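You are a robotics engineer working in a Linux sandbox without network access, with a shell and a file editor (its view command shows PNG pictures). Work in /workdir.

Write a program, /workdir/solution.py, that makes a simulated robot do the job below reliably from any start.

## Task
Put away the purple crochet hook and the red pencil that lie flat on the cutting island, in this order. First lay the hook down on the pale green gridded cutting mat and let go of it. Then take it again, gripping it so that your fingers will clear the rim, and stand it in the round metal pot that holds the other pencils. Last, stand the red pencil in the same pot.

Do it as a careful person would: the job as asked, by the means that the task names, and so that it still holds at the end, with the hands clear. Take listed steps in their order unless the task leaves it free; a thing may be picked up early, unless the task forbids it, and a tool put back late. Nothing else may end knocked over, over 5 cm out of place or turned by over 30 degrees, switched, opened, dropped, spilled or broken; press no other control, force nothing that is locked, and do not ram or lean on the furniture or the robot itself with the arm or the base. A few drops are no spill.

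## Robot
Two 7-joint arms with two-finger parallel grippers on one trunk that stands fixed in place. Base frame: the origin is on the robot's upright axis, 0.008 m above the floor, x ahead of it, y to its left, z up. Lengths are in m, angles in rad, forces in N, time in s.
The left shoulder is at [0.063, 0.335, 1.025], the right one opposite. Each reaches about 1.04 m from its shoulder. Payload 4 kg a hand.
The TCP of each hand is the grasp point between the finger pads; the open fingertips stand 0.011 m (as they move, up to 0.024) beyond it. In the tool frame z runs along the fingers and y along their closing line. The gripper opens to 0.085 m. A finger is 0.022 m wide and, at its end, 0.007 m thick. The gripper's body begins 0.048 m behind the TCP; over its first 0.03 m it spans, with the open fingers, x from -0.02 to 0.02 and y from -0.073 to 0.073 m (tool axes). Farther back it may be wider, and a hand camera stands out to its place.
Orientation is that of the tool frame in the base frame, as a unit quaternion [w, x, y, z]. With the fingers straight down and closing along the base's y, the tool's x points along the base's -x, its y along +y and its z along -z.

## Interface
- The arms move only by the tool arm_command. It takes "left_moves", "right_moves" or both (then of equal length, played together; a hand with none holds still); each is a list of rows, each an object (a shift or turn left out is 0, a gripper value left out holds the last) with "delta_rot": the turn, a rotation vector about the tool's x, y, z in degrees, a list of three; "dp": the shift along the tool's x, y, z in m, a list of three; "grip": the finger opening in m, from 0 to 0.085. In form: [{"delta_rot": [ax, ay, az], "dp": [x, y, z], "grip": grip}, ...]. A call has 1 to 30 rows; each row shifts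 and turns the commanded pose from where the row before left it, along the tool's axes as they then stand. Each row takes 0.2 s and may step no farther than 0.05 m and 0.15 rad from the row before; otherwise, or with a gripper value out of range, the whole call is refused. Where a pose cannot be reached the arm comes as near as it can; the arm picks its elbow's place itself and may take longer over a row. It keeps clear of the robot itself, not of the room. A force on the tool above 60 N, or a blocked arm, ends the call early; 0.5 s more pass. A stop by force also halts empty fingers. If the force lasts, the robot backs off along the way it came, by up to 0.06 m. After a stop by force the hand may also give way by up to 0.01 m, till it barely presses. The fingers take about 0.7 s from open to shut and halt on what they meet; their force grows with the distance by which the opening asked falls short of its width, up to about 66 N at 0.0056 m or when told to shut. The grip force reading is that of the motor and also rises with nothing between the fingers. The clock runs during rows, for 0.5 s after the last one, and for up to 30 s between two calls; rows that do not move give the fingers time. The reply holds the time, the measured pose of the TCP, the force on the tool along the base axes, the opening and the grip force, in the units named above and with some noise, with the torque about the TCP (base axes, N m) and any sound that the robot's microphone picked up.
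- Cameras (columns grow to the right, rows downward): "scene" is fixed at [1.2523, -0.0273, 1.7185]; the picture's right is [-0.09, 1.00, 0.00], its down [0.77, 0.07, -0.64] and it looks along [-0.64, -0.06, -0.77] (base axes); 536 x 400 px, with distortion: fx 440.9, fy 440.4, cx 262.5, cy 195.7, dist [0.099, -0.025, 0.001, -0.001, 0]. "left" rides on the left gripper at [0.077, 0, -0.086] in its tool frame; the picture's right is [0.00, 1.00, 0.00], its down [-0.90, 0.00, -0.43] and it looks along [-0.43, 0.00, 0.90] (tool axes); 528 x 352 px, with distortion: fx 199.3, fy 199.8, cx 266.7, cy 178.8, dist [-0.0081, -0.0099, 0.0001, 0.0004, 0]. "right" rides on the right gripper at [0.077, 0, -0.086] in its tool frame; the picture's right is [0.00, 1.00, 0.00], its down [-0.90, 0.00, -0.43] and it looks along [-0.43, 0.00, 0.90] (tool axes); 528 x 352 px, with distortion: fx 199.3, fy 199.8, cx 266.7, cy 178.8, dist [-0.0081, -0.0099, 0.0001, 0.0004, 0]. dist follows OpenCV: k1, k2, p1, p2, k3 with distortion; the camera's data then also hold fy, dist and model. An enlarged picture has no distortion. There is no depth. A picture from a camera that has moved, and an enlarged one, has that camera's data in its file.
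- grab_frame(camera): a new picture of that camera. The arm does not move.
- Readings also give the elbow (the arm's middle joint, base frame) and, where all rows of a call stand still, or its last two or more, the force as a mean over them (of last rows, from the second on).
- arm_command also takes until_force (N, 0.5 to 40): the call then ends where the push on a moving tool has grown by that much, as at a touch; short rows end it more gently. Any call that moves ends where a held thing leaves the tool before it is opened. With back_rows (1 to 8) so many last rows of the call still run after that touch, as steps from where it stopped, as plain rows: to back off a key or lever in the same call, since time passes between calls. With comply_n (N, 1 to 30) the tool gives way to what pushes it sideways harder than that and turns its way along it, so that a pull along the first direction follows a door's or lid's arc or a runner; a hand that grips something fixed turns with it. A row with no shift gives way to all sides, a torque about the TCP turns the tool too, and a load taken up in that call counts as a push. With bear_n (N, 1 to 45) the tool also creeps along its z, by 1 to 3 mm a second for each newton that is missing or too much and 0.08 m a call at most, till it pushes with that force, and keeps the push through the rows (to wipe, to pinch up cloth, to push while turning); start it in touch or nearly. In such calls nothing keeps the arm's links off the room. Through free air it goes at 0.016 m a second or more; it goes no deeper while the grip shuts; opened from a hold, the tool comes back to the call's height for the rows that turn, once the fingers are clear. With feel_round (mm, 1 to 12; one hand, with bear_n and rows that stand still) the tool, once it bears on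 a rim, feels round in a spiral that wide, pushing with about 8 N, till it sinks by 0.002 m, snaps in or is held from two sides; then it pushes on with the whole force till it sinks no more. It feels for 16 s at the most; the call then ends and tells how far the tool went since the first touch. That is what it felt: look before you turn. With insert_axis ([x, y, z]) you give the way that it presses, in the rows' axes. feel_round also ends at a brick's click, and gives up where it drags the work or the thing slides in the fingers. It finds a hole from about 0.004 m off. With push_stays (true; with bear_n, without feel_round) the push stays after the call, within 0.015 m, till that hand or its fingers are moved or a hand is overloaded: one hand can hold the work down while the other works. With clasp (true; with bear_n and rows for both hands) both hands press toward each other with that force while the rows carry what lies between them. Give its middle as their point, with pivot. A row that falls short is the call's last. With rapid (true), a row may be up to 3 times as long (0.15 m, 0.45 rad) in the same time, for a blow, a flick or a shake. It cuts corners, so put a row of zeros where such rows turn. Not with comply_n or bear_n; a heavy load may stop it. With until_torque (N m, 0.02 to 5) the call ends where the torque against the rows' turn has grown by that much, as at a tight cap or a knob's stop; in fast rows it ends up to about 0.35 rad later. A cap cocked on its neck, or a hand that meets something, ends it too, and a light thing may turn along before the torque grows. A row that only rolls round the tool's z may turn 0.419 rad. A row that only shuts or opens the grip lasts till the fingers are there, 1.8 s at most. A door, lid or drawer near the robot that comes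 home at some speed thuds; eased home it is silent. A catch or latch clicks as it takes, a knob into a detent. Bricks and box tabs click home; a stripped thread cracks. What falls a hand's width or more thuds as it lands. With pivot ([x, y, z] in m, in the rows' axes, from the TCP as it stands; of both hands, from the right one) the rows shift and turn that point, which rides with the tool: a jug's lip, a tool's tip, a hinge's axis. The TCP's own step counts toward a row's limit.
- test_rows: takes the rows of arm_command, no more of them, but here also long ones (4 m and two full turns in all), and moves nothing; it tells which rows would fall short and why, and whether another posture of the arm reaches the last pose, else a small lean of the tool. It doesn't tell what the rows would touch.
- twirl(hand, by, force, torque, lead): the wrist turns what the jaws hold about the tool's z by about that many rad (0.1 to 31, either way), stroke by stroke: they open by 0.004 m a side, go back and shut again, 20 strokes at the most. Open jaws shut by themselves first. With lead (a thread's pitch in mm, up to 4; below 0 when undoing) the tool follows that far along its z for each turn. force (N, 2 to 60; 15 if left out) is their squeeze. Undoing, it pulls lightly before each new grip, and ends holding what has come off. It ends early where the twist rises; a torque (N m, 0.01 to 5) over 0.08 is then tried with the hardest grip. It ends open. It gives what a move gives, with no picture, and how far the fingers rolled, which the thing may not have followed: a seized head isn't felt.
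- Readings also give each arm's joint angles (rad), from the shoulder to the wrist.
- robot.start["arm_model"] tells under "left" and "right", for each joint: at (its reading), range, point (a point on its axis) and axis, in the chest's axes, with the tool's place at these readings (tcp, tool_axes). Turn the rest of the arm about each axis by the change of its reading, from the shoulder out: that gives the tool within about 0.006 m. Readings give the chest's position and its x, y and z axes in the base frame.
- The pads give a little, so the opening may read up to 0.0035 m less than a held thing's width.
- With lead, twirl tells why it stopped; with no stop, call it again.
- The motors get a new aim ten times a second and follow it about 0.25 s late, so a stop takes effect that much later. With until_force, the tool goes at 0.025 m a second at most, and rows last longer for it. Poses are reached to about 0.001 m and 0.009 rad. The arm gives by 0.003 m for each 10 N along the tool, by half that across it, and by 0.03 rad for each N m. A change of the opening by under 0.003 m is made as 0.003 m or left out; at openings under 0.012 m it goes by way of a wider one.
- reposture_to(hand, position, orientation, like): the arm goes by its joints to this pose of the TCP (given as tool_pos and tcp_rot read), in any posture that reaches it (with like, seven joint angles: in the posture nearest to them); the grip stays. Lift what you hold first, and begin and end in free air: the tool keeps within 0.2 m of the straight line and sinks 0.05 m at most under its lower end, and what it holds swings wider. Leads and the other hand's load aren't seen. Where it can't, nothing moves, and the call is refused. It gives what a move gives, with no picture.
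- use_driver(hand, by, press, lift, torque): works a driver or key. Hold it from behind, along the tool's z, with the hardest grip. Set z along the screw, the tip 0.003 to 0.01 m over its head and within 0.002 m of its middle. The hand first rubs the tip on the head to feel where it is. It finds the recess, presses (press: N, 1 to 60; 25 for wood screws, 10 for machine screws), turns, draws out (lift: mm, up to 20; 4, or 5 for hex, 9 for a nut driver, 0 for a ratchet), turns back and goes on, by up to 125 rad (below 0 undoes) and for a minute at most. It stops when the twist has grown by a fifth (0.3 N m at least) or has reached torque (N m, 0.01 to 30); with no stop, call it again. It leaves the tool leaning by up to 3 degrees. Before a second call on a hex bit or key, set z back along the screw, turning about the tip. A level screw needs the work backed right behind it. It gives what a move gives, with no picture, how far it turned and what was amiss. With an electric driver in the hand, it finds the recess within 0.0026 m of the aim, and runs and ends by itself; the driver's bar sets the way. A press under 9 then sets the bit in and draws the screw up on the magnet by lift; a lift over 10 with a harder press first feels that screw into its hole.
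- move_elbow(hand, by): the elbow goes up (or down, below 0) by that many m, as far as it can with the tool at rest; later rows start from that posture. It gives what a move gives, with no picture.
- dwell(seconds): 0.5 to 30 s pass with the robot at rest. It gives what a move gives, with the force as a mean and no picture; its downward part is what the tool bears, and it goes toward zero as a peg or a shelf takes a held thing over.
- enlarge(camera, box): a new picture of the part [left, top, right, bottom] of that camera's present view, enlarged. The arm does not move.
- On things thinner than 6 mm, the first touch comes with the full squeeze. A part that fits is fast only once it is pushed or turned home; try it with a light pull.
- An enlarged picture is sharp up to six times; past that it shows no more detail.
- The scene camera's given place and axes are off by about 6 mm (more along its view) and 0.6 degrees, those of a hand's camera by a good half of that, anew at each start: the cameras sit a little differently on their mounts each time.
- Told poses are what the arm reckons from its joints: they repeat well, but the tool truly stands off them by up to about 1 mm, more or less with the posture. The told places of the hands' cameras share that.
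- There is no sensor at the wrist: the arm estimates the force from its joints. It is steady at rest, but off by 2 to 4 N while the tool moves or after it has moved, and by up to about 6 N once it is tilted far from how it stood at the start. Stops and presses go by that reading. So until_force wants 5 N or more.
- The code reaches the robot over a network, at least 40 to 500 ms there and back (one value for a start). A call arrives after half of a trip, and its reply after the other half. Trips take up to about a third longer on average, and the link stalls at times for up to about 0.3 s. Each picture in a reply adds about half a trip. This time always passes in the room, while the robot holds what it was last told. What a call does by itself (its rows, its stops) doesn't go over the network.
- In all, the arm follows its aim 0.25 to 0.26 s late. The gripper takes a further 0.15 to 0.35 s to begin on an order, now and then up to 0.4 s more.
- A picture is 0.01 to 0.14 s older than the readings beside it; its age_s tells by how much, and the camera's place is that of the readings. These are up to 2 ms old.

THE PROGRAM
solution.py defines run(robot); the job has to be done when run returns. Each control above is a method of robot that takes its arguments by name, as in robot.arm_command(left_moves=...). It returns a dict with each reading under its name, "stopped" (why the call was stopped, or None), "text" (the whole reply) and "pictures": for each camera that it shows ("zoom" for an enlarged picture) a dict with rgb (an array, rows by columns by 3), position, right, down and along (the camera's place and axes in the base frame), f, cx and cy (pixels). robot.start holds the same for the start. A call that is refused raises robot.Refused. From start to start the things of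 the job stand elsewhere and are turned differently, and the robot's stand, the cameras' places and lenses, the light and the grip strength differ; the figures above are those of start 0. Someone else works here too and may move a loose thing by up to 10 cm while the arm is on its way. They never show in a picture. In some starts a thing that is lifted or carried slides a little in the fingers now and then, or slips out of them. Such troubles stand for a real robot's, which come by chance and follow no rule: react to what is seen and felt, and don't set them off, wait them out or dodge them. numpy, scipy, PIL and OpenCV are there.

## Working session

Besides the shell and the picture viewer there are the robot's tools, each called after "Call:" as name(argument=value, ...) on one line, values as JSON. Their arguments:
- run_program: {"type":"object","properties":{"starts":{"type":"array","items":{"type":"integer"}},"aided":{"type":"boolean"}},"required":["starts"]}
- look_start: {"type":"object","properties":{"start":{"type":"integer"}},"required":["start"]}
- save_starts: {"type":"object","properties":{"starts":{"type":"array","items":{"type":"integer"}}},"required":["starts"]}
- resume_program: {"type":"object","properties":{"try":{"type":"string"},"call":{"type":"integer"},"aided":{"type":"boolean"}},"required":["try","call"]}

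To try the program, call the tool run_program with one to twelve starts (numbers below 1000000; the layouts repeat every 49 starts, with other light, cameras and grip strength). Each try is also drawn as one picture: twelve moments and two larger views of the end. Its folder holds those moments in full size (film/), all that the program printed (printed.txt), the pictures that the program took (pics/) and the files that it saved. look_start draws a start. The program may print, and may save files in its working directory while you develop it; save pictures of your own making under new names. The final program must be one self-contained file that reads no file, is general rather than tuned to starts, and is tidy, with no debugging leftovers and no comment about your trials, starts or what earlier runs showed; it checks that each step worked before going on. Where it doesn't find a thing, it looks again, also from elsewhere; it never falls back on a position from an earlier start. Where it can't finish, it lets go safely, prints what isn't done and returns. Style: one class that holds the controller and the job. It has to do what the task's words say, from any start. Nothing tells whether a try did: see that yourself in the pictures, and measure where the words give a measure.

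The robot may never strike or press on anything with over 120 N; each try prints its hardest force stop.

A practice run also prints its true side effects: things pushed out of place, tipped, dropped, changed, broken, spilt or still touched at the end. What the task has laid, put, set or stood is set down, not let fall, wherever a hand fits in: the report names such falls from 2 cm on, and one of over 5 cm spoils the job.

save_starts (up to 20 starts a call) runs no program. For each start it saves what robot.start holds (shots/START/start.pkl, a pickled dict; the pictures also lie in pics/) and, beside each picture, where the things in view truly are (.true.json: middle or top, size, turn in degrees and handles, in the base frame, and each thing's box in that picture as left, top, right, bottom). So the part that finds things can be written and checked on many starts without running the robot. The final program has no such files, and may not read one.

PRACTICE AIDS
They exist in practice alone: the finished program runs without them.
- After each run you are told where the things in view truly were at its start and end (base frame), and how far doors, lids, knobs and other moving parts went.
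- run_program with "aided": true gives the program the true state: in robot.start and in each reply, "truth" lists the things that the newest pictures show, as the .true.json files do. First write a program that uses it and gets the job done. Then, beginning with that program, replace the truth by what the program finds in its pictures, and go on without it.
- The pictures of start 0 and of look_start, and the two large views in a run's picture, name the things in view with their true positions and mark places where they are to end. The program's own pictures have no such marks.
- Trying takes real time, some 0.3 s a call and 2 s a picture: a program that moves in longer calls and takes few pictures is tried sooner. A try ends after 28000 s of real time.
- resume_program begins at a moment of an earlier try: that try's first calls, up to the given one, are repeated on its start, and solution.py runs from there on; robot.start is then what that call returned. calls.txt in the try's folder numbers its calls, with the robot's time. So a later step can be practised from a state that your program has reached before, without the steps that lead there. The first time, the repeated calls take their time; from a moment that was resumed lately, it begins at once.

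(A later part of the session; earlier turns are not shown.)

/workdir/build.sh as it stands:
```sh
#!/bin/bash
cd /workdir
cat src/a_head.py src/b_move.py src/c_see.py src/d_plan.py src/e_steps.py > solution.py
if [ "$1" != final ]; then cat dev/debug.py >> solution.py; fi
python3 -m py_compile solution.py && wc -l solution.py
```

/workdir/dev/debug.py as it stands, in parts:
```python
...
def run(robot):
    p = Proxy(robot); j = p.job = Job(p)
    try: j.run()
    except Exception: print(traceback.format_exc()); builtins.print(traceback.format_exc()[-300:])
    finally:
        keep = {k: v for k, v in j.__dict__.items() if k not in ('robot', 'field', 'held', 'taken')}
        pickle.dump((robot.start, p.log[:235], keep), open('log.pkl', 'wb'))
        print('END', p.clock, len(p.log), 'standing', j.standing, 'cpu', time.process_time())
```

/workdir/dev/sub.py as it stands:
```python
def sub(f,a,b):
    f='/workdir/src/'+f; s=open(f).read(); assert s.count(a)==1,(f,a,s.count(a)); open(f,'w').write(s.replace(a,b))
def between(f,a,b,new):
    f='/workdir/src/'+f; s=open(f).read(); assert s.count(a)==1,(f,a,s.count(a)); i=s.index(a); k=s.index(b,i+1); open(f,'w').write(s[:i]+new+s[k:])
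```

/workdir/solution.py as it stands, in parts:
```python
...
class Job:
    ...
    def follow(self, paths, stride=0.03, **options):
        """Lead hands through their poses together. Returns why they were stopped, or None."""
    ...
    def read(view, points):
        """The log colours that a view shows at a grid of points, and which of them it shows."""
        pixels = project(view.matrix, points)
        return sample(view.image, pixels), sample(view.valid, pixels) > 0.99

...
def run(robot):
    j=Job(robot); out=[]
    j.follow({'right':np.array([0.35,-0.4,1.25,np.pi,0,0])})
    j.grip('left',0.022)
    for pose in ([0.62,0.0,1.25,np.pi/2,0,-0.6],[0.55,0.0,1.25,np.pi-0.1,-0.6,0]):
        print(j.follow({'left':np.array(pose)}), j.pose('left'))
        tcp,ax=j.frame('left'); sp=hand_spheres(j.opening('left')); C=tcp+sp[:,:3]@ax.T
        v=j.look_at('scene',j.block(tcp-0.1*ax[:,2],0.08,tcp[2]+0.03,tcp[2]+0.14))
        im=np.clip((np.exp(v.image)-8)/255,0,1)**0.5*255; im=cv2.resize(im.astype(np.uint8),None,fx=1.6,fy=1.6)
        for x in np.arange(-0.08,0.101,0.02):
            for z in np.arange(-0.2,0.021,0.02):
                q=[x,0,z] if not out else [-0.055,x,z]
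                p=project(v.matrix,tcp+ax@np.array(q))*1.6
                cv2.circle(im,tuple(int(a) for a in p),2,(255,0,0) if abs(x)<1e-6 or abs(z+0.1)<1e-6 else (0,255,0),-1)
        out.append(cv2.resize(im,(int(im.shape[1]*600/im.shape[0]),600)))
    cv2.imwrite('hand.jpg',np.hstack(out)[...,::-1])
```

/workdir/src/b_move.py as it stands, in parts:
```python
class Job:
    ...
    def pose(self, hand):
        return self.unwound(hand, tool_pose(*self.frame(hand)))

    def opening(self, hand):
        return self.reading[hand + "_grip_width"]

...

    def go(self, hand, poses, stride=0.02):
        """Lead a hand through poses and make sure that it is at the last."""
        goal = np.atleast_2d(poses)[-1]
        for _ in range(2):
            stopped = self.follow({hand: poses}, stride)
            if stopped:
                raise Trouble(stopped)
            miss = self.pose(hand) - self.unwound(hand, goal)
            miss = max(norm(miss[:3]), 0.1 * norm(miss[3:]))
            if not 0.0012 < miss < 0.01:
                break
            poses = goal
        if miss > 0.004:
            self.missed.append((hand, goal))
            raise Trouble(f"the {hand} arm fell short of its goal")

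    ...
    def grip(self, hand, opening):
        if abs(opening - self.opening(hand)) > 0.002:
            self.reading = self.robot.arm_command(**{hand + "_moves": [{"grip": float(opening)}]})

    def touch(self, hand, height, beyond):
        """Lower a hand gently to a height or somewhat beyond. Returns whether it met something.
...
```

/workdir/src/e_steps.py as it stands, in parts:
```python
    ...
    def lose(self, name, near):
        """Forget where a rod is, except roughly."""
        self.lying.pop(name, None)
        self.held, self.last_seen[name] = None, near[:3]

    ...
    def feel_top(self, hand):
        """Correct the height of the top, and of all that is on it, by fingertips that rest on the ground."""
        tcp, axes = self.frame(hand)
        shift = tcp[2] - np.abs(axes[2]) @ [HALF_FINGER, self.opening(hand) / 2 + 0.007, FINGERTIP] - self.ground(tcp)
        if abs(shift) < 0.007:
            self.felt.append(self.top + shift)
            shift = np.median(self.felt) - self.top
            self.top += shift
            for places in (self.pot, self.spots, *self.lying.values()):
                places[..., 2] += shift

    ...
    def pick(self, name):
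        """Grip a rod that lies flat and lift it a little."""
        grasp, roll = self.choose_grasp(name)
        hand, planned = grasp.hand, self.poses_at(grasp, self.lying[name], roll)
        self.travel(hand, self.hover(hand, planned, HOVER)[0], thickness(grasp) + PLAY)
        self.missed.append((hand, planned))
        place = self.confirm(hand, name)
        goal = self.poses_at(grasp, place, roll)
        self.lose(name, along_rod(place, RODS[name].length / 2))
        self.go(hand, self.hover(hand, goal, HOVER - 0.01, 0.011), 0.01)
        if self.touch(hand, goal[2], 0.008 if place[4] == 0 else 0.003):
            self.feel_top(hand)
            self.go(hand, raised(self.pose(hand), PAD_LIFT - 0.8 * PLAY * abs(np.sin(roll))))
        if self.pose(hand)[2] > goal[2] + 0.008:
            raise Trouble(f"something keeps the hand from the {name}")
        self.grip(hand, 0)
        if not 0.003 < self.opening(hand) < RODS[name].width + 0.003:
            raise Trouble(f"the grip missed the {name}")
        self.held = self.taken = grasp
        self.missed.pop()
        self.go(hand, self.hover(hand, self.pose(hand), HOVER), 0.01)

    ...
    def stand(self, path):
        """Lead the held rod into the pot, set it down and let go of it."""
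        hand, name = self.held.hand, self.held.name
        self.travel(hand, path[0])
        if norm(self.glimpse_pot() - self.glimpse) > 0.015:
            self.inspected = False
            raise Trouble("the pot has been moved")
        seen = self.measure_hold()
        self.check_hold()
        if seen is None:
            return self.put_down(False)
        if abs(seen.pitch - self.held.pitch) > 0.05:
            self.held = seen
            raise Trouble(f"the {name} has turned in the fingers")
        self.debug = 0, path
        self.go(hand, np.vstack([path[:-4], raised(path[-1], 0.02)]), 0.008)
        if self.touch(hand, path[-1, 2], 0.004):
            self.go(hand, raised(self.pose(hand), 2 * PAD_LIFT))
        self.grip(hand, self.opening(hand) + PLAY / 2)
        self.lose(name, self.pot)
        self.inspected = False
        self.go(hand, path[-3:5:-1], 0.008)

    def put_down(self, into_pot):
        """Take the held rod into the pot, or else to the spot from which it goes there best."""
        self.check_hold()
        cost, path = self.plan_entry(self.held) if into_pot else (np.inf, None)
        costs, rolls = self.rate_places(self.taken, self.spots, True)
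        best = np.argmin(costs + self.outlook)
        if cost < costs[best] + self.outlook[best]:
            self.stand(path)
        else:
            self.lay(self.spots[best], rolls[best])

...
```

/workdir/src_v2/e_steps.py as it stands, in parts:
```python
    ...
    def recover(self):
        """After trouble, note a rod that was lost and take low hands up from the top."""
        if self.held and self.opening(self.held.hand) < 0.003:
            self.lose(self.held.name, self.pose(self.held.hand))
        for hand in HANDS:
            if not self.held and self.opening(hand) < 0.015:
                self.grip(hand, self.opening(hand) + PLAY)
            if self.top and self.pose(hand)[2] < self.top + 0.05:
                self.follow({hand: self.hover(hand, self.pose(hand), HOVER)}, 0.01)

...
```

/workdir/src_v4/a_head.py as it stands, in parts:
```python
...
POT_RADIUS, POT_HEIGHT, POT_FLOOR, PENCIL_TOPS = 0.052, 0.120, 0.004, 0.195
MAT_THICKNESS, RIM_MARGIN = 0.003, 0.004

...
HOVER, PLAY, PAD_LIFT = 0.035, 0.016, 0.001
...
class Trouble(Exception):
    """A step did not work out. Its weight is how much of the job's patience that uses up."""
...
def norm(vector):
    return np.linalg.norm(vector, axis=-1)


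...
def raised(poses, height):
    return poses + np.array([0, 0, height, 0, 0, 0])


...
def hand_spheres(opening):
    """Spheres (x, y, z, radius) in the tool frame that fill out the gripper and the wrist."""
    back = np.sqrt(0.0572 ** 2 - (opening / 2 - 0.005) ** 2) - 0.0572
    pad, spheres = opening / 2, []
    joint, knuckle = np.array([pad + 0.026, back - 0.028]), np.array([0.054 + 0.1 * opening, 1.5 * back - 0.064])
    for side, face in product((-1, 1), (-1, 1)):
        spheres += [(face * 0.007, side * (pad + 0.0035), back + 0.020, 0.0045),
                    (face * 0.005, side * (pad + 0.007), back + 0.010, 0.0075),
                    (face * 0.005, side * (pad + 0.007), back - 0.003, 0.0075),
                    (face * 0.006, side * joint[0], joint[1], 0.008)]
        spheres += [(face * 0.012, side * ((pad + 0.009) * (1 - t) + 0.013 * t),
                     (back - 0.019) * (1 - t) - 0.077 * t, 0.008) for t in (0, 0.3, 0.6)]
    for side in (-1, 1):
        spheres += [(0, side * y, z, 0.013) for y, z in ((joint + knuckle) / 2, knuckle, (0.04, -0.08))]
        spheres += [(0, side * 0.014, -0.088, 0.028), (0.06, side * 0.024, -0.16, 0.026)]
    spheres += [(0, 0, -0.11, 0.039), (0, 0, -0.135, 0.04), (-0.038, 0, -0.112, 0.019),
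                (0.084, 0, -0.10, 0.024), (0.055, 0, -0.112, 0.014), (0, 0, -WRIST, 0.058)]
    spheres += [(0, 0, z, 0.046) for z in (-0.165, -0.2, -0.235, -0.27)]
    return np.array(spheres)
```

Call:
run_program(starts=[0], aided=true)

```text
start 0: the program ran to its end; ended at 24 s after 8 calls; force stops 0; side effects: none; picture: runs/024_start0/film.png
truly, at the start (base frame, m): crochet hook middle [0.707, -0.022, 0.927], turned 167.0 degrees; cutting mat top [0.787, -0.277, 0.925], turned -176.0 degrees; pencil pot top [0.69, 0.158, 0.926], turned -176.0 degrees; pencil middle [0.637, 0.094, 0.926], turned -174.0 degrees; thread tangle middle [0.544, -0.152, 0.929], turned -114.0 degrees; marking chalk middle [0.645, -0.228, 0.929], turned -156.0 degrees; pin box middle [0.538, 0.028, 0.934], turned -176.0 degrees; thread tangle middle [0.565, -0.411, 0.929], turned -112.0 degrees; thimble middle [0.636, -0.347, 0.936], turned -176.0 degrees; pencil middle [0.654, 0.165, 1.012], turned -177.0 degrees; pencil middle [0.656, 0.144, 1.009], turned -177.0 degrees; thread catcher middle [0.561, 0.269, 0.793], turned -176.0 degrees; pencil middle [0.701, 0.12, 1.014], turned -176.0 degrees; pencil middle [0.696, 0.196, 1.01], turned -176.0 degrees; pencil pot middle [0.69, 0.158, 0.982], turned -176.0 degrees; pencil middle [0.726, 0.141, 1.018], turned -176.0 degrees
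truly, at the end (base frame, m): crochet hook middle [0.707, -0.022, 0.927], turned 167.0 degrees; cutting mat top [0.787, -0.277, 0.925], turned -176.0 degrees; pencil pot top [0.69, 0.158, 0.926], turned -176.0 degrees; pencil middle [0.637, 0.094, 0.926], turned -174.0 degrees; pencil middle [0.656, 0.144, 1.009], turned -177.0 degrees; pencil middle [0.654, 0.165, 1.012], turned -177.0 degrees; pin box middle [0.538, 0.028, 0.934], turned -176.0 degrees; pencil middle [0.701, 0.12, 1.014], turned -176.0 degrees; pencil middle [0.726, 0.141, 1.018], turned -176.0 degrees; pencil middle [0.696, 0.196, 1.01], turned -176.0 degrees; pencil pot middle [0.69, 0.158, 0.982], turned -176.0 degrees; pencil middle [0.722, 0.177, 1.006], turned -177.0 degrees; thread tangle middle [0.544, -0.152, 0.929], turned -114.0 degrees; thread tangle middle [0.565, -0.411, 0.929], turned -112.0 degrees; thread catcher middle [0.561, 0.269, 0.793], turned -176.0 degrees; thimble middle [0.636, -0.347, 0.936], turned -176.0 degrees
None [ 0.4962      0.0602      1.2236     -0.58468853  0.01039056 -0.32844711]
None [ 0.5034      0.052       1.2288     -0.93451208 -0.05529589 -0.29157306]
```

```bash
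cd /workdir && python3 - <<'E'
s=open('solution.py').read()
s=s.replace("    j.follow({'right':np.array([0.35,-0.4,1.25,np.pi,0,0])})\n","    j.follow({'right':np.array([0.35,-0.45,1.25,0,0.3,0]),'left':np.array([0.5,0.3,1.25,0,0.3,0])})\n")
s=s.replace("([0.62,0.0,1.25,np.pi/2,0,-0.6],[0.55,0.0,1.25,np.pi-0.1,-0.6,0])","([0.78,0.0,1.15,np.pi/2,0,0.8],[0.7,0.0,1.15,-np.pi+0.3,-0.7,0])")
s=s.replace("0.08,tcp[2]+0.03,tcp[2]+0.14","0.085,tcp[2]+0.03,tcp[2]+0.10")
open('solution.py','w').write(s)
E
```

```text
(no output)
```

Call:
run_program(starts=[0], aided=true)

```text
start 0: the program ran to its end; ended at 20 s after 7 calls; force stops 0; side effects: none; picture: runs/025_start0/film.png
truly, at the start (base frame, m): crochet hook middle [0.707, -0.022, 0.927], turned 167.0 degrees; cutting mat top [0.787, -0.277, 0.925], turned -176.0 degrees; pencil pot top [0.69, 0.158, 0.926], turned -176.0 degrees; pencil middle [0.637, 0.094, 0.926], turned -174.0 degrees; thread tangle middle [0.544, -0.152, 0.929], turned -114.0 degrees; marking chalk middle [0.645, -0.228, 0.929], turned -156.0 degrees; pin box middle [0.538, 0.028, 0.934], turned -176.0 degrees; thread tangle middle [0.565, -0.411, 0.929], turned -112.0 degrees; thimble middle [0.636, -0.347, 0.936], turned -176.0 degrees; pencil middle [0.654, 0.165, 1.012], turned -177.0 degrees; pencil middle [0.656, 0.144, 1.009], turned -177.0 degrees; thread catcher middle [0.561, 0.269, 0.793], turned -176.0 degrees; pencil middle [0.701, 0.12, 1.014], turned -176.0 degrees; pencil middle [0.696, 0.196, 1.01], turned -176.0 degrees; pencil pot middle [0.69, 0.158, 0.982], turned -176.0 degrees; pencil middle [0.726, 0.141, 1.018], turned -176.0 degrees
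truly, at the end (base frame, m): crochet hook middle [0.707, -0.022, 0.927], turned 167.0 degrees; cutting mat top [0.787, -0.277, 0.925], turned -176.0 degrees; pencil pot top [0.69, 0.158, 0.926], turned -176.0 degrees; pencil middle [0.637, 0.094, 0.926], turned -174.0 degrees; pencil middle [0.701, 0.12, 1.014], turned -176.0 degrees; pencil middle [0.726, 0.141, 1.018], turned -176.0 degrees; pencil middle [0.656, 0.144, 1.009], turned -177.0 degrees; pencil middle [0.722, 0.177, 1.006], turned -177.0 degrees; pencil middle [0.654, 0.165, 1.012], turned -177.0 degrees; pencil pot middle [0.69, 0.158, 0.982], turned -176.0 degrees; pencil middle [0.696, 0.196, 1.01], turned -176.0 degrees; pin box middle [0.538, 0.028, 0.934], turned -176.0 degrees; pattern portfolio middle [0.996, 0.091, 0.958], turned -162.0 degrees; pattern portfolio middle [1.005, 0.091, 0.966], turned -174.0 degrees; pattern portfolio middle [0.997, 0.093, 0.947], turned -173.0 degrees; pattern portfolio middle [0.988, 0.088, 0.928], turned -170.0 degrees
None [0.7806     0.0018     1.1496     1.56572024 0.00831059 0.80512601]
None [ 7.61400000e-01  1.10000000e-03  1.14830000e+00  6.73880566e-01
 -1.29200058e-01  6.52356798e-01]
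```

View /workdir/runs/025_start0/hand.jpg

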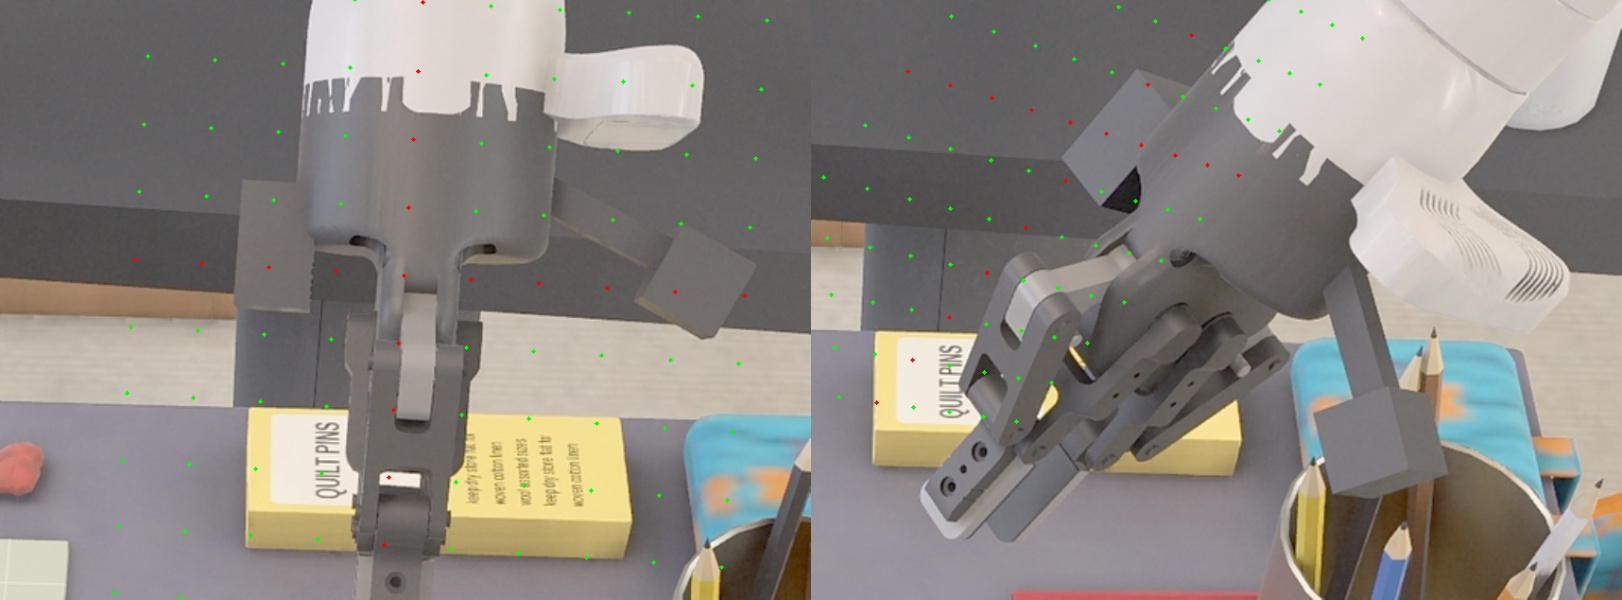

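```bash
cd /workdir && python3 - <<'E'
import sys; sys.path.insert(0,'dev')
from sub import sub, between
sub('a_head.py','''    spheres += [(0, 0, -0.11, 0.039), (0, 0, -0.135, 0.04), (-0.038, 0, -0.112, 0.019),
                (0.084''','''    spheres += [(0, 0, -0.11, 0.039), (0, 0, -0.135, 0.04), (-0.043, 0, -0.097, 0.019), (-0.043, 0, -0.116, 0.019),
                (0.084''')
sub('a_head.py','MAT_THICKNESS, RIM_MARGIN = 0.003, 0.004','MAT_THICKNESS, RIM_MARGIN = 0.003, 0.006')
sub('b_move.py','def go(self, hand, poses, stride=0.02):','def go(self, hand, poses, stride=0.02, **options):')
sub('b_move.py','stopped = self.follow({hand: poses}, stride)','stopped = self.follow({hand: poses}, stride, **options)')
sub('e_steps.py','0.008 if place[4] == 0 else 0.003','0.015 if place[4] == 0 else 0.003')
sub('e_steps.py','if abs(shift) < 0.007:','if -0.012 < shift < 0.007:')
sub('e_steps.py','if abs(seen.pitch - self.held.pitch) > 0.05:','if abs(seen.pitch - self.held.pitch) > 0.04:')
between('e_steps.py','        self.debug = 0, path\n','    def put_down','''        self.missed.append((hand, path[-1]))
        self.inspected = False
        try:
            self.go(hand, np.vstack([path[:-4], raised(path[-1], 0.02)]), 0.005, until_force=10)
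            if self.touch(hand, path[-1, 2], 0.004):
                self.go(hand, raised(self.pose(hand), 2 * PAD_LIFT))
            if self.pose(hand)[2] > path[-1, 2] + 0.014:
                raise Trouble(f"something keeps the {name} from the floor of the pot")
            self.grip(hand, self.opening(hand) + PLAY / 2)
            self.lose(name, self.pot)
            self.missed.pop()
        finally:
            passed = 1 + np.sum(path[1:, 2] > self.pose(hand)[2] + 0.005)
            self.follow({hand: path[:passed][::-1]}, 0.008)

''')
E
./build.sh; sed -n '/def recover/,/def advance/p' src/e_steps.py
```

```text
1365 solution.py
    def recover(self):
        """After trouble, note a rod that was lost and take low hands up from the top or the pot."""
        if self.held and self.opening(self.held.hand) < 0.003:
            self.lose(self.held.name, self.pose(self.held.hand))
        for hand in HANDS:
            pose = self.pose(hand)
            if not self.held and self.opening(hand) < 0.015:
                self.grip(hand, self.opening(hand) + PLAY)
            if self.pot is not None and norm(pose[:3] - self.pot - POT_HEIGHT * UP) < 0.075 and pose[2] > self.top + POT_HEIGHT:
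                self.follow({hand: self.hover(hand, pose, 0.2 if self.held else 0.09)}, 0.01)
                self.inspected = False
            elif self.top and pose[2] < self.top + 0.05:
                self.follow({hand: self.hover(hand, pose, HOVER)}, 0.01)

    def advance(self, name):
```

```bash
cd /workdir && python3 - <<'E'
import sys; sys.path.insert(0,'dev')
from sub import sub, between
sub('e_steps.py','self.held.pitch) > 0.04:','self.held.pitch) > 0.05:')
between('e_steps.py','            if self.pot is not None and norm(pose[:3] - self.pot - POT_HEIGHT','if self.top and pose[2]','            ')
sub('e_steps.py','take low hands up from the top or the pot.','take low hands up from the top.')
sub('../dev/debug.py','p.log[:235]','p.log[:260]')
E
./build.sh; sed -n '/def recover/,/def advance/p' src/e_steps.py; du -sh runs/022_start120/log.pkl; df -h /workdir | tail -1
```

```text
1362 solution.py
    def recover(self):
        """After trouble, note a rod that was lost and take low hands up from the top."""
        if self.held and self.opening(self.held.hand) < 0.003:
            self.lose(self.held.name, self.pose(self.held.hand))
        for hand in HANDS:
            pose = self.pose(hand)
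            if not self.held and self.opening(hand) < 0.015:
                self.grip(hand, self.opening(hand) + PLAY)
            if self.top and pose[2] < self.top + 0.05:
                self.follow({hand: self.hover(hand, pose, HOVER)}, 0.01)

    def advance(self, name):
31M	runs/022_start120/log.pkl
/dev/vda        252G  3.5G   78G   5% /
```

Call:
run_program(starts=[71,120,53,54,57,68,60,61,62,63,64,65], aided=true)

```text
start 71: the program ran to its end; ended at 415 s after 226 calls; force stops 0; side effects: none; picture: runs/026_start71/film.png
truly, at the start (base frame, m): crochet hook middle [0.865, -0.082, 0.93], turned -116.0 degrees; cutting mat top [0.896, 0.218, 0.927], turned 132.0 degrees; pencil middle [0.787, -0.216, 0.928], turned -47.0 degrees; pattern portfolio middle [0.562, 0.074, 0.968], turned -46.0 degrees; pattern portfolio middle [0.567, 0.067, 0.96], turned -34.0 degrees; pattern portfolio middle [0.565, 0.066, 0.949], turned -44.0 degrees; pattern portfolio middle [0.57, 0.078, 0.939], turned -33.0 degrees; pattern portfolio middle [0.575, 0.062, 0.93], turned -41.0 degrees; pencil middle [0.671, -0.234, 1.012], turned -48.0 degrees; pencil middle [0.669, -0.202, 1.008], turned -48.0 degrees; pencil middle [0.696, -0.177, 1.02], turned -48.0 degrees; pencil middle [0.721, -0.248, 1.015], turned -48.0 degrees; pencil pot middle [0.705, -0.215, 0.984], turned -48.0 degrees; pencil middle [0.728, -0.183, 1.016], turned -48.0 degrees; pencil middle [0.737, -0.233, 1.011], turned -49.0 degrees
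truly, at the end (base frame, m): crochet hook middle [0.709, -0.248, 1.002], turned -140.0 degrees; cutting mat top [0.896, 0.218, 0.927], turned 132.0 degrees; pencil pot top [0.705, -0.215, 0.928], turned -48.0 degrees; pencil middle [0.681, -0.189, 1.007], turned 40.0 degrees
truly, parts that move: near island drawer slides from 0 (shut) to 312 (open) mm: 0 at the start, 0 to 0 on the way, 0 at the end

start 120: the program ran to its end; ended at 493 s after 249 calls; force stops 0; side effects: none; picture: runs/026_start120/film.png
truly, at the start (base frame, m): crochet hook middle [0.865, -0.082, 0.93], turned -116.0 degrees; cutting mat top [0.896, 0.218, 0.927], turned 132.0 degrees; pencil middle [0.787, -0.217, 0.928], turned -46.0 degrees; pencil middle [0.669, -0.202, 1.008], turned -48.0 degrees; pencil middle [0.671, -0.234, 1.012], turned -48.0 degrees; pencil middle [0.696, -0.177, 1.02], turned -48.0 degrees; pattern portfolio middle [0.562, 0.074, 0.968], turned -46.0 degrees; pattern portfolio middle [0.567, 0.067, 0.96], turned -34.0 degrees; pencil middle [0.728, -0.183, 1.016], turned -48.0 degrees; pencil pot middle [0.705, -0.215, 0.984], turned -48.0 degrees; pencil middle [0.721, -0.248, 1.015], turned -48.0 degrees; pattern portfolio middle [0.565, 0.066, 0.949], turned -44.0 degrees; pattern portfolio middle [0.57, 0.078, 0.939], turned -33.0 degrees; pencil middle [0.737, -0.233, 1.011], turned -49.0 degrees; pattern portfolio middle [0.575, 0.062, 0.93], turned -41.0 degrees
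truly, at the end (base frame, m): crochet hook middle [0.709, -0.247, 1.001], turned -136.0 degrees; cutting mat top [0.896, 0.218, 0.927], turned 132.0 degrees; pencil pot top [0.705, -0.215, 0.928], turned -48.0 degrees; pencil middle [0.73, -0.193, 1.007], turned 127.0 degrees

start 53: the program ran to its end; ended at 382 s after 174 calls; force stops 0; side effects: none; picture: runs/026_start53/film.png
truly, at the start (base frame, m): crochet hook middle [0.661, 0.05, 0.942], turned 90.0 degrees; cutting mat top [0.782, -0.215, 0.94], turned -177.0 degrees; pencil pot top [0.689, 0.221, 0.941], turned -177.0 degrees; pencil middle [0.636, 0.158, 0.941], turned -175.0 degrees; thread tangle middle [0.54, -0.087, 0.944], turned -115.0 degrees; marking chalk middle [0.64, -0.164, 0.944], turned -157.0 degrees; thread tangle middle [0.559, -0.347, 0.944], turned -113.0 degrees; thimble middle [0.631, -0.283, 0.951], turned -177.0 degrees; pin box middle [0.535, 0.093, 0.949], turned -177.0 degrees; pencil middle [0.653, 0.229, 1.027], turned -177.0 degrees; pencil middle [0.655, 0.208, 1.024], turned -178.0 degrees; thread catcher middle [0.561, 0.334, 0.808], turned -177.0 degrees; cutting mat middle [0.782, -0.215, 0.938], turned -177.0 degrees; pencil middle [0.7, 0.183, 1.029], turned -177.0 degrees; pencil middle [0.695, 0.259, 1.025], turned -177.0 degrees; near island drawer middle [0.654, -0.11, 0.781], slid to 0.0 (shut 0.0, open 0.312)
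truly, at the end (base frame, m): crochet hook middle [0.671, 0.25, 1.013], turned -40.0 degrees; cutting mat top [0.782, -0.215, 0.94], turned -177.0 degrees; pencil pot top [0.689, 0.221, 0.941], turned -177.0 degrees; pencil middle [0.672, 0.191, 1.02], turned 149.0 degrees; thread tangle middle [0.559, -0.347, 0.944], turned -113.0 degrees
truly, parts that move: near island drawer slides from 0 (shut) to 312 (open) mm: 0 at the start, 0 to 0 on the way, 0 at the end

start 54: the program ran to its end; ended at 256 s after 137 calls; force stops 0; side effects: none; picture: runs/026_start54/film.png
truly, at the start (base frame, m): crochet hook middle [0.607, 0.002, 0.944], turned 70.0 degrees; cutting mat top [0.906, 0.0, 0.941], turned -95.0 degrees; pencil middle [0.516, -0.092, 0.942], turned -94.0 degrees; pencil middle [0.483, 0.002, 1.034], turned -95.0 degrees; pencil middle [0.447, 0.004, 1.022], turned -95.0 degrees; pencil middle [0.424, -0.018, 1.026], turned -95.0 degrees; pencil middle [0.5, -0.025, 1.03], turned -95.0 degrees; pencil pot middle [0.461, -0.03, 0.999], turned -95.0 degrees; pencil middle [0.448, -0.065, 1.029], turned -95.0 degrees; pencil middle [0.47, -0.066, 1.025], turned -96.0 degrees; pattern portfolio middle [0.574, 0.262, 0.975], turned -81.0 degrees; pattern portfolio middle [0.575, 0.271, 0.983], turned -93.0 degrees; pattern portfolio middle [0.572, 0.264, 0.964], turned -91.0 degrees; pattern portfolio middle [0.576, 0.253, 0.945], turned -88.0 degrees; pattern portfolio middle [0.583, 0.268, 0.954], turned -80.0 degrees; thread catcher middle [0.331, -0.141, 0.81], turned -95.0 degrees
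truly, at the end (base frame, m): crochet hook middle [0.464, -0.03, 1.004], turned -131.0 degrees; cutting mat top [0.906, 0.0, 0.941], turned -95.0 degrees; pencil pot top [0.461, -0.031, 0.943], turned -95.0 degrees; pencil middle [0.436, -0.054, 1.022], turned 81.0 degrees; pattern portfolio middle [0.575, 0.271, 0.983], turned -93.0 degrees; pattern portfolio middle [0.574, 0.262, 0.975], turned -81.0 degrees; pattern portfolio middle [0.572, 0.264, 0.964], turned -91.0 degrees; pattern portfolio middle [0.583, 0.268, 0.954], turned -80.0 degrees; pattern portfolio middle [0.576, 0.253, 0.945], turned -88.0 degrees; pencil middle [0.447, -0.066, 1.029], turned -77.0 degrees
truly, parts that move: near island drawer slides from 0 (shut) to 312 (open) mm: 0 at the start, 0 to 0 on the way, 0 at the end

start 57: the program ran to its end; ended at 313 s after 177 calls; force stops 0; side effects: none; picture: runs/026_start57/film.png
truly, at the start (base frame, m): crochet hook middle [0.686, 0.008, 0.93], turned -33.0 degrees; cutting mat top [0.904, 0.083, 0.927], turned -85.0 degrees; pencil middle [0.537, -0.078, 0.929], turned -83.0 degrees; pencil middle [0.466, -0.065, 1.015], turned -85.0 degrees; pencil middle [0.434, -0.023, 1.012], turned -85.0 degrees; pencil middle [0.487, -0.062, 1.011], turned -85.0 degrees; pencil middle [0.451, 0.003, 1.009], turned -85.0 degrees; pencil middle [0.487, 0.008, 1.02], turned -84.0 degrees; pencil middle [0.51, -0.016, 1.016], turned -85.0 degrees; pencil pot middle [0.472, -0.028, 0.985], turned -85.0 degrees; thread catcher middle [0.364, -0.161, 0.796], turned -85.0 degrees; pattern portfolio middle [0.529, 0.289, 0.969], turned -82.0 degrees; pattern portfolio middle [0.529, 0.28, 0.961], turned -70.0 degrees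; pattern portfolio middle [0.526, 0.281, 0.95], turned -81.0 degrees; pattern portfolio middle [0.533, 0.272, 0.931], turned -78.0 degrees; pattern portfolio middle [0.537, 0.288, 0.94], turned -70.0 degrees
truly, at the end (base frame, m): crochet hook middle [0.451, -0.053, 1.001], turned 141.0 degrees; cutting mat top [0.904, 0.083, 0.927], turned -85.0 degrees; pencil pot top [0.472, -0.028, 0.929], turned -85.0 degrees; pencil middle [0.506, -0.037, 1.007], turned 137.0 degrees; pattern portfolio middle [0.529, 0.289, 0.969], turned -82.0 degrees; pattern portfolio middle [0.529, 0.28, 0.961], turned -70.0 degrees; pattern portfolio middle [0.526, 0.281, 0.95], turned -81.0 degrees; pattern portfolio middle [0.537, 0.288, 0.94], turned -70.0 degrees; pattern portfolio middle [0.533, 0.272, 0.931], turned -78.0 degrees
truly, parts that move: near island drawer slides from 0 (shut) to 312 (open) mm: 0 at the start, 0 to 0 on the way, 0 at the end

start 68: the program ran to its end; ended at 433 s after 246 calls; force stops 0; side effects: none; picture: runs/026_start68/film.png
truly, at the start (base frame, m): crochet hook middle [0.629, -0.036, 0.927], turned 2.0 degrees; cutting mat top [0.897, 0.043, 0.924], turned -93.0 degrees; pencil middle [0.511, -0.063, 0.926], turned -93.0 degrees; pencil middle [0.527, -0.024, 1.013], turned 168.0 degrees; pencil middle [0.49, 0.011, 1.008], turned 168.0 degrees; pin box middle [0.566, -0.171, 0.934], turned -93.0 degrees; pencil middle [0.556, -0.01, 1.017], turned 169.0 degrees; pencil middle [0.493, 0.032, 1.012], turned 168.0 degrees; thread catcher middle [0.329, -0.121, 0.793], turned -93.0 degrees; pencil pot middle [0.526, 0.015, 0.982], turned 168.0 degrees; pencil middle [0.562, 0.026, 1.006], turned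 168.0 degrees; pencil middle [0.542, 0.05, 1.009], turned 168.0 degrees; pattern portfolio middle [0.555, 0.301, 0.966], turned -90.0 degrees; pattern portfolio middle [0.554, 0.292, 0.958], turned -78.0 degrees; pattern portfolio middle [0.552, 0.293, 0.947], turned -89.0 degrees; pattern portfolio middle [0.557, 0.283, 0.928], turned -86.0 degrees
truly, at the end (base frame, m): crochet hook middle [0.507, -0.013, 0.998], turned 148.0 degrees; cutting mat top [0.897, 0.043, 0.924], turned -93.0 degrees; pencil pot top [0.526, 0.015, 0.926], turned 168.0 degrees; pencil middle [0.515, 0.047, 1.005], turned -134.0 degrees; pattern portfolio middle [0.555, 0.301, 0.966], turned -90.0 degrees; pattern portfolio middle [0.554, 0.292, 0.958], turned -78.0 degrees; pattern portfolio middle [0.552, 0.293, 0.947], turned -89.0 degrees; pattern portfolio middle [0.564, 0.298, 0.937], turned -78.0 degrees; pattern portfolio middle [0.557, 0.283, 0.928], turned -86.0 degrees
truly, parts that move: near island drawer slides from 0 (shut) to 312 (open) mm: 0 at the start, 0 to 0 on the way, 0 at the end

start 60: the program ran to its end; ended at 299 s after 147 calls; force stops 0; side effects: none; picture: runs/026_start60/film.png
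truly, at the start (base frame, m): crochet hook middle [0.72, -0.149, 0.932], turned 4.0 degrees; cutting mat top [0.927, 0.029, 0.929], turned -88.0 degrees; pencil middle [0.544, -0.12, 0.93], turned -91.0 degrees; pencil middle [0.47, -0.027, 1.01], turned -93.0 degrees; pencil middle [0.507, -0.028, 1.022], turned -93.0 degrees; pencil middle [0.449, -0.051, 1.014], turned -93.0 degrees; pencil middle [0.475, -0.096, 1.016], turned -93.0 degrees; pencil middle [0.525, -0.055, 1.018], turned -93.0 degrees; pattern portfolio middle [0.587, 0.245, 0.97], turned -90.0 degrees; pattern portfolio middle [0.587, 0.236, 0.962], turned -78.0 degrees; pencil middle [0.496, -0.097, 1.013], turned -94.0 degrees; pattern portfolio middle [0.584, 0.237, 0.951], turned -89.0 degrees; pencil pot middle [0.486, -0.061, 0.986], turned -93.0 degrees; pattern portfolio middle [0.589, 0.227, 0.932], turned -86.0 degrees; pattern portfolio middle [0.596, 0.242, 0.941], turned -78.0 degrees; thread catcher middle [0.361, -0.177, 0.797], turned -93.0 degrees
truly, at the end (base frame, m): crochet hook middle [0.466, -0.079, 1.003], turned 131.0 degrees; pencil pot top [0.487, -0.061, 0.93], turned -93.0 degrees; pencil middle [0.514, -0.081, 1.009], turned 59.0 degrees; pattern portfolio middle [0.587, 0.245, 0.97], turned -90.0 degrees; pencil middle [0.474, -0.097, 1.017], turned -87.0 degrees; pattern portfolio middle [0.587, 0.236, 0.962], turned -78.0 degrees; pattern portfolio middle [0.584, 0.237, 0.951], turned -89.0 degrees; pencil middle [0.497, -0.096, 1.013], turned -94.0 degrees; thread catcher middle [0.361, -0.177, 0.797], turned -93.0 degrees
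truly, parts that move: near island drawer slides from 0 (shut) to 312 (open) mm: 0 at the start, 0 to 0 on the way, 0 at the end

start 61: the program ran to its end; ended at 582 s after 388 calls; force stops 0; side effects: pencil on the floor; picture: runs/026_start61/film.png
truly, at the start (base frame, m): crochet hook middle [0.718, -0.071, 0.931], turned 11.0 degrees; cutting mat top [0.92, -0.007, 0.928], turned -94.0 degrees; pencil middle [0.532, -0.108, 0.93], turned -92.0 degrees; pencil middle [0.464, -0.084, 1.016], turned -94.0 degrees; pencil middle [0.485, -0.084, 1.012], turned -94.0 degrees; pencil middle [0.439, -0.038, 1.013], turned -94.0 degrees; pencil middle [0.515, -0.042, 1.017], turned -94.0 degrees; pencil pot middle [0.476, -0.049, 0.986], turned -94.0 degrees; pencil middle [0.46, -0.014, 1.009], turned -94.0 degrees; pencil middle [0.497, -0.015, 1.021], turned -94.0 degrees; thread catcher middle [0.349, -0.162, 0.797], turned -94.0 degrees; pin box middle [0.586, -0.216, 0.938], turned -94.0 degrees; pattern portfolio middle [0.582, 0.256, 0.97], turned -91.0 degrees; pattern portfolio middle [0.581, 0.247, 0.962], turned -79.0 degrees; pattern portfolio middle [0.578, 0.248, 0.951], turned -90.0 degrees; pattern portfolio middle [0.583, 0.238, 0.932], turned -87.0 degrees
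truly, at the end (base frame, m): crochet hook middle [0.456, -0.067, 1.003], turned 133.0 degrees; cutting mat top [0.92, -0.007, 0.928], turned -94.0 degrees; pencil middle [0.663, -0.534, 0.0], turned 173.0 degrees; pattern portfolio middle [0.582, 0.256, 0.97], turned -91.0 degrees; pattern portfolio middle [0.581, 0.247, 0.962], turned -79.0 degrees; pattern portfolio middle [0.578, 0.248, 0.951], turned -90.0 degrees; pencil middle [0.462, -0.084, 1.016], turned -87.0 degrees; pattern portfolio middle [0.59, 0.253, 0.941], turned -79.0 degrees
truly, parts that move: near island drawer slides from 0 (shut) to 312 (open) mm: 0 at the start, 0 to 0 on the way, 0 at the end

start 62: the program ran to its end; ended at 465 s after 249 calls; force stops 0; side effects: none; picture: runs/026_start62/film.png
truly, at the start (base frame, m): crochet hook middle [0.65, -0.06, 0.93], turned 103.0 degrees; cutting mat top [0.749, -0.27, 0.927], turned 178.0 degrees; pencil middle [0.636, 0.114, 0.928], turned 179.0 degrees; thread tangle middle [0.519, -0.122, 0.932], turned -120.0 degrees; pin box middle [0.53, 0.058, 0.937], turned 178.0 degrees; marking chalk middle [0.612, -0.207, 0.931], turned -162.0 degrees; pencil middle [0.66, 0.183, 1.015], turned 178.0 degrees; pencil middle [0.66, 0.162, 1.011], turned 177.0 degrees; thread tangle middle [0.514, -0.382, 0.932], turned -118.0 degrees; thimble middle [0.592, -0.324, 0.938], turned 178.0 degrees; pencil middle [0.702, 0.134, 1.016], turned 178.0 degrees; thread catcher middle [0.578, 0.296, 0.795], turned 178.0 degrees; pencil middle [0.705, 0.21, 1.012], turned 178.0 degrees; pencil pot middle [0.695, 0.172, 0.984], turned 178.0 degrees; pencil middle [0.729, 0.152, 1.02], turned 178.0 degrees; pencil middle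 [0.729, 0.189, 1.008], turned 178.0 degrees
truly, at the end (base frame, m): crochet hook middle [0.677, 0.146, 1.0], turned 57.0 degrees; cutting mat top [0.749, -0.27, 0.927], turned 178.0 degrees; pencil pot top [0.695, 0.173, 0.928], turned 178.0 degrees; pencil middle [0.672, 0.198, 1.007], turned -37.0 degrees; thread tangle middle [0.514, -0.382, 0.932], turned -118.0 degrees; thimble middle [0.592, -0.325, 0.938], turned 178.0 degrees
truly, parts that move: near island drawer slides from 0 (shut) to 312 (open) mm: 0 at the start, 0 to 0 on the way, 0 at the end

start 63: the program ran to its end; ended at 349 s after 151 calls; force stops 0; side effects: none; picture: runs/026_start63/film.png
truly, at the start (base frame, m): crochet hook middle [0.713, 0.079, 0.942], turned -86.0 degrees; cutting mat top [0.779, -0.207, 0.939], turned -176.0 degrees; pencil middle [0.629, 0.164, 0.941], turned -176.0 degrees; thread tangle middle [0.536, -0.083, 0.944], turned -114.0 degrees; pin box middle [0.529, 0.097, 0.949], turned -176.0 degrees; pencil middle [0.669, 0.227, 1.032], turned 9.0 degrees; thread catcher middle [0.551, 0.338, 0.808], turned -176.0 degrees; marking chalk middle [0.637, -0.159, 0.944], turned -156.0 degrees; pencil middle [0.676, 0.191, 1.02], turned 9.0 degrees; pencil middle [0.691, 0.25, 1.028], turned 9.0 degrees; pencil middle [0.704, 0.175, 1.024], turned 9.0 degrees; thread tangle middle [0.558, -0.342, 0.944], turned -112.0 degrees; thimble middle [0.629, -0.277, 0.95], turned -176.0 degrees; pencil pot middle [0.706, 0.214, 0.997], turned 9.0 degrees; pencil middle [0.739, 0.231, 1.023], turned 8.0 degrees; pencil middle [0.743, 0.21, 1.027], turned 9.0 degrees
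truly, at the end (base frame, m): crochet hook middle [0.728, 0.189, 1.013], turned -138.0 degrees; cutting mat top [0.779, -0.207, 0.939], turned -176.0 degrees; pencil pot top [0.706, 0.214, 0.941], turned 9.0 degrees; pencil middle [0.702, 0.245, 1.018], turned 17.0 degrees; thread tangle middle [0.558, -0.342, 0.944], turned -112.0 degrees; thread catcher middle [0.551, 0.338, 0.808], turned -176.0 degrees
truly, parts that move: near island drawer slides from 0 (shut) to 312 (open) mm: 0 at the start, 0 to 0 on the way, 0 at the end

start 64: the program ran to its end; ended at 287 s after 149 calls; force stops 0; side effects: none; picture: runs/026_start64/film.png
truly, at the start (base frame, m): crochet hook middle [0.698, 0.032, 0.928], turned -149.0 degrees; cutting mat top [0.764, -0.279, 0.925], turned -179.0 degrees; pencil pot top [0.716, 0.216, 0.926], turned -175.0 degrees; pencil middle [0.634, 0.099, 0.926], turned -179.0 degrees; pin box middle [0.53, 0.037, 0.935], turned -179.0 degrees; thread catcher middle [0.565, 0.278, 0.793], turned -179.0 degrees; pencil middle [0.679, 0.223, 1.013], turned -175.0 degrees; pencil middle [0.682, 0.201, 1.009], turned -176.0 degrees; thread tangle middle [0.527, -0.143, 0.93], turned -117.0 degrees; pencil middle [0.721, 0.254, 1.01], turned -175.0 degrees; pencil middle [0.728, 0.179, 1.014], turned -175.0 degrees; pencil pot middle [0.716, 0.216, 0.982], turned -175.0 degrees; pencil middle [0.752, 0.2, 1.018], turned -175.0 degrees; pencil middle [0.747, 0.237, 1.006], turned -175.0 degrees; marking chalk middle [0.624, -0.223, 0.929], turned -159.0 degrees; thimble middle [0.61, -0.342, 0.936], turned -179.0 degrees
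truly, at the end (base frame, m): crochet hook middle [0.701, 0.185, 0.998], turned -30.0 degrees; cutting mat top [0.765, -0.28, 0.925], turned -179.0 degrees; pencil pot top [0.716, 0.214, 0.926], turned -177.0 degrees; pencil middle [0.689, 0.235, 1.005], turned 12.0 degrees; thread tangle middle [0.536, -0.403, 0.93], turned -115.0 degrees; thimble middle [0.611, -0.342, 0.936], turned -179.0 degrees
truly, parts that move: near island drawer slides from 0 (shut) to 312 (open) mm: 0 at the start, 0 to 0 on the way, 0 at the end

start 65: the program ran to its end; ended at 348 s after 163 calls; force stops 0; side effects: none; picture: runs/026_start65/film.png
truly, at the start (base frame, m): crochet hook middle [0.496, 0.071, 0.932], turned -94.0 degrees; cutting mat top [0.886, 0.073, 0.929], turned 85.0 degrees; pencil middle [0.504, -0.062, 0.93], turned -91.0 degrees; pencil middle [0.435, -0.039, 1.017], turned -93.0 degrees; pencil middle [0.457, -0.038, 1.013], turned -93.0 degrees; pencil middle [0.409, 0.007, 1.014], turned -92.0 degrees; pencil middle [0.43, 0.031, 1.01], turned -92.0 degrees; pencil middle [0.485, 0.004, 1.018], turned -92.0 degrees; pencil pot middle [0.447, -0.003, 0.986], turned -92.0 degrees; pencil middle [0.467, 0.031, 1.022], turned -92.0 degrees; thread catcher middle [0.322, -0.12, 0.797], turned -92.0 degrees; pin box middle [0.56, -0.168, 0.939], turned 88.0 degrees; pattern portfolio middle [0.546, 0.303, 0.97], turned -90.0 degrees; pattern portfolio middle [0.545, 0.295, 0.962], turned -78.0 degrees; pattern portfolio middle [0.542, 0.296, 0.951], turned -88.0 degrees; pattern portfolio middle [0.547, 0.286, 0.932], turned -85.0 degrees
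truly, at the end (base frame, m): crochet hook middle [0.478, -0.016, 1.003], turned -112.0 degrees; cutting mat top [0.887, 0.072, 0.929], turned 85.0 degrees; pencil pot top [0.447, -0.003, 0.93], turned -92.0 degrees; pencil middle [0.421, -0.025, 1.009], turned 139.0 degrees; pattern portfolio middle [0.546, 0.303, 0.97], turned -90.0 degrees; pattern portfolio middle [0.545, 0.295, 0.962], turned -78.0 degrees; pattern portfolio middle [0.542, 0.296, 0.951], turned -88.0 degrees; pattern portfolio middle [0.554, 0.301, 0.941], turned -77.0 degrees; pattern portfolio middle [0.547, 0.286, 0.932], turned -85.0 degrees
truly, parts that move: near island drawer slides from 0 (shut) to 312 (open) mm: 0 at the start, 0 to 0 on the way, 0 at the end
```

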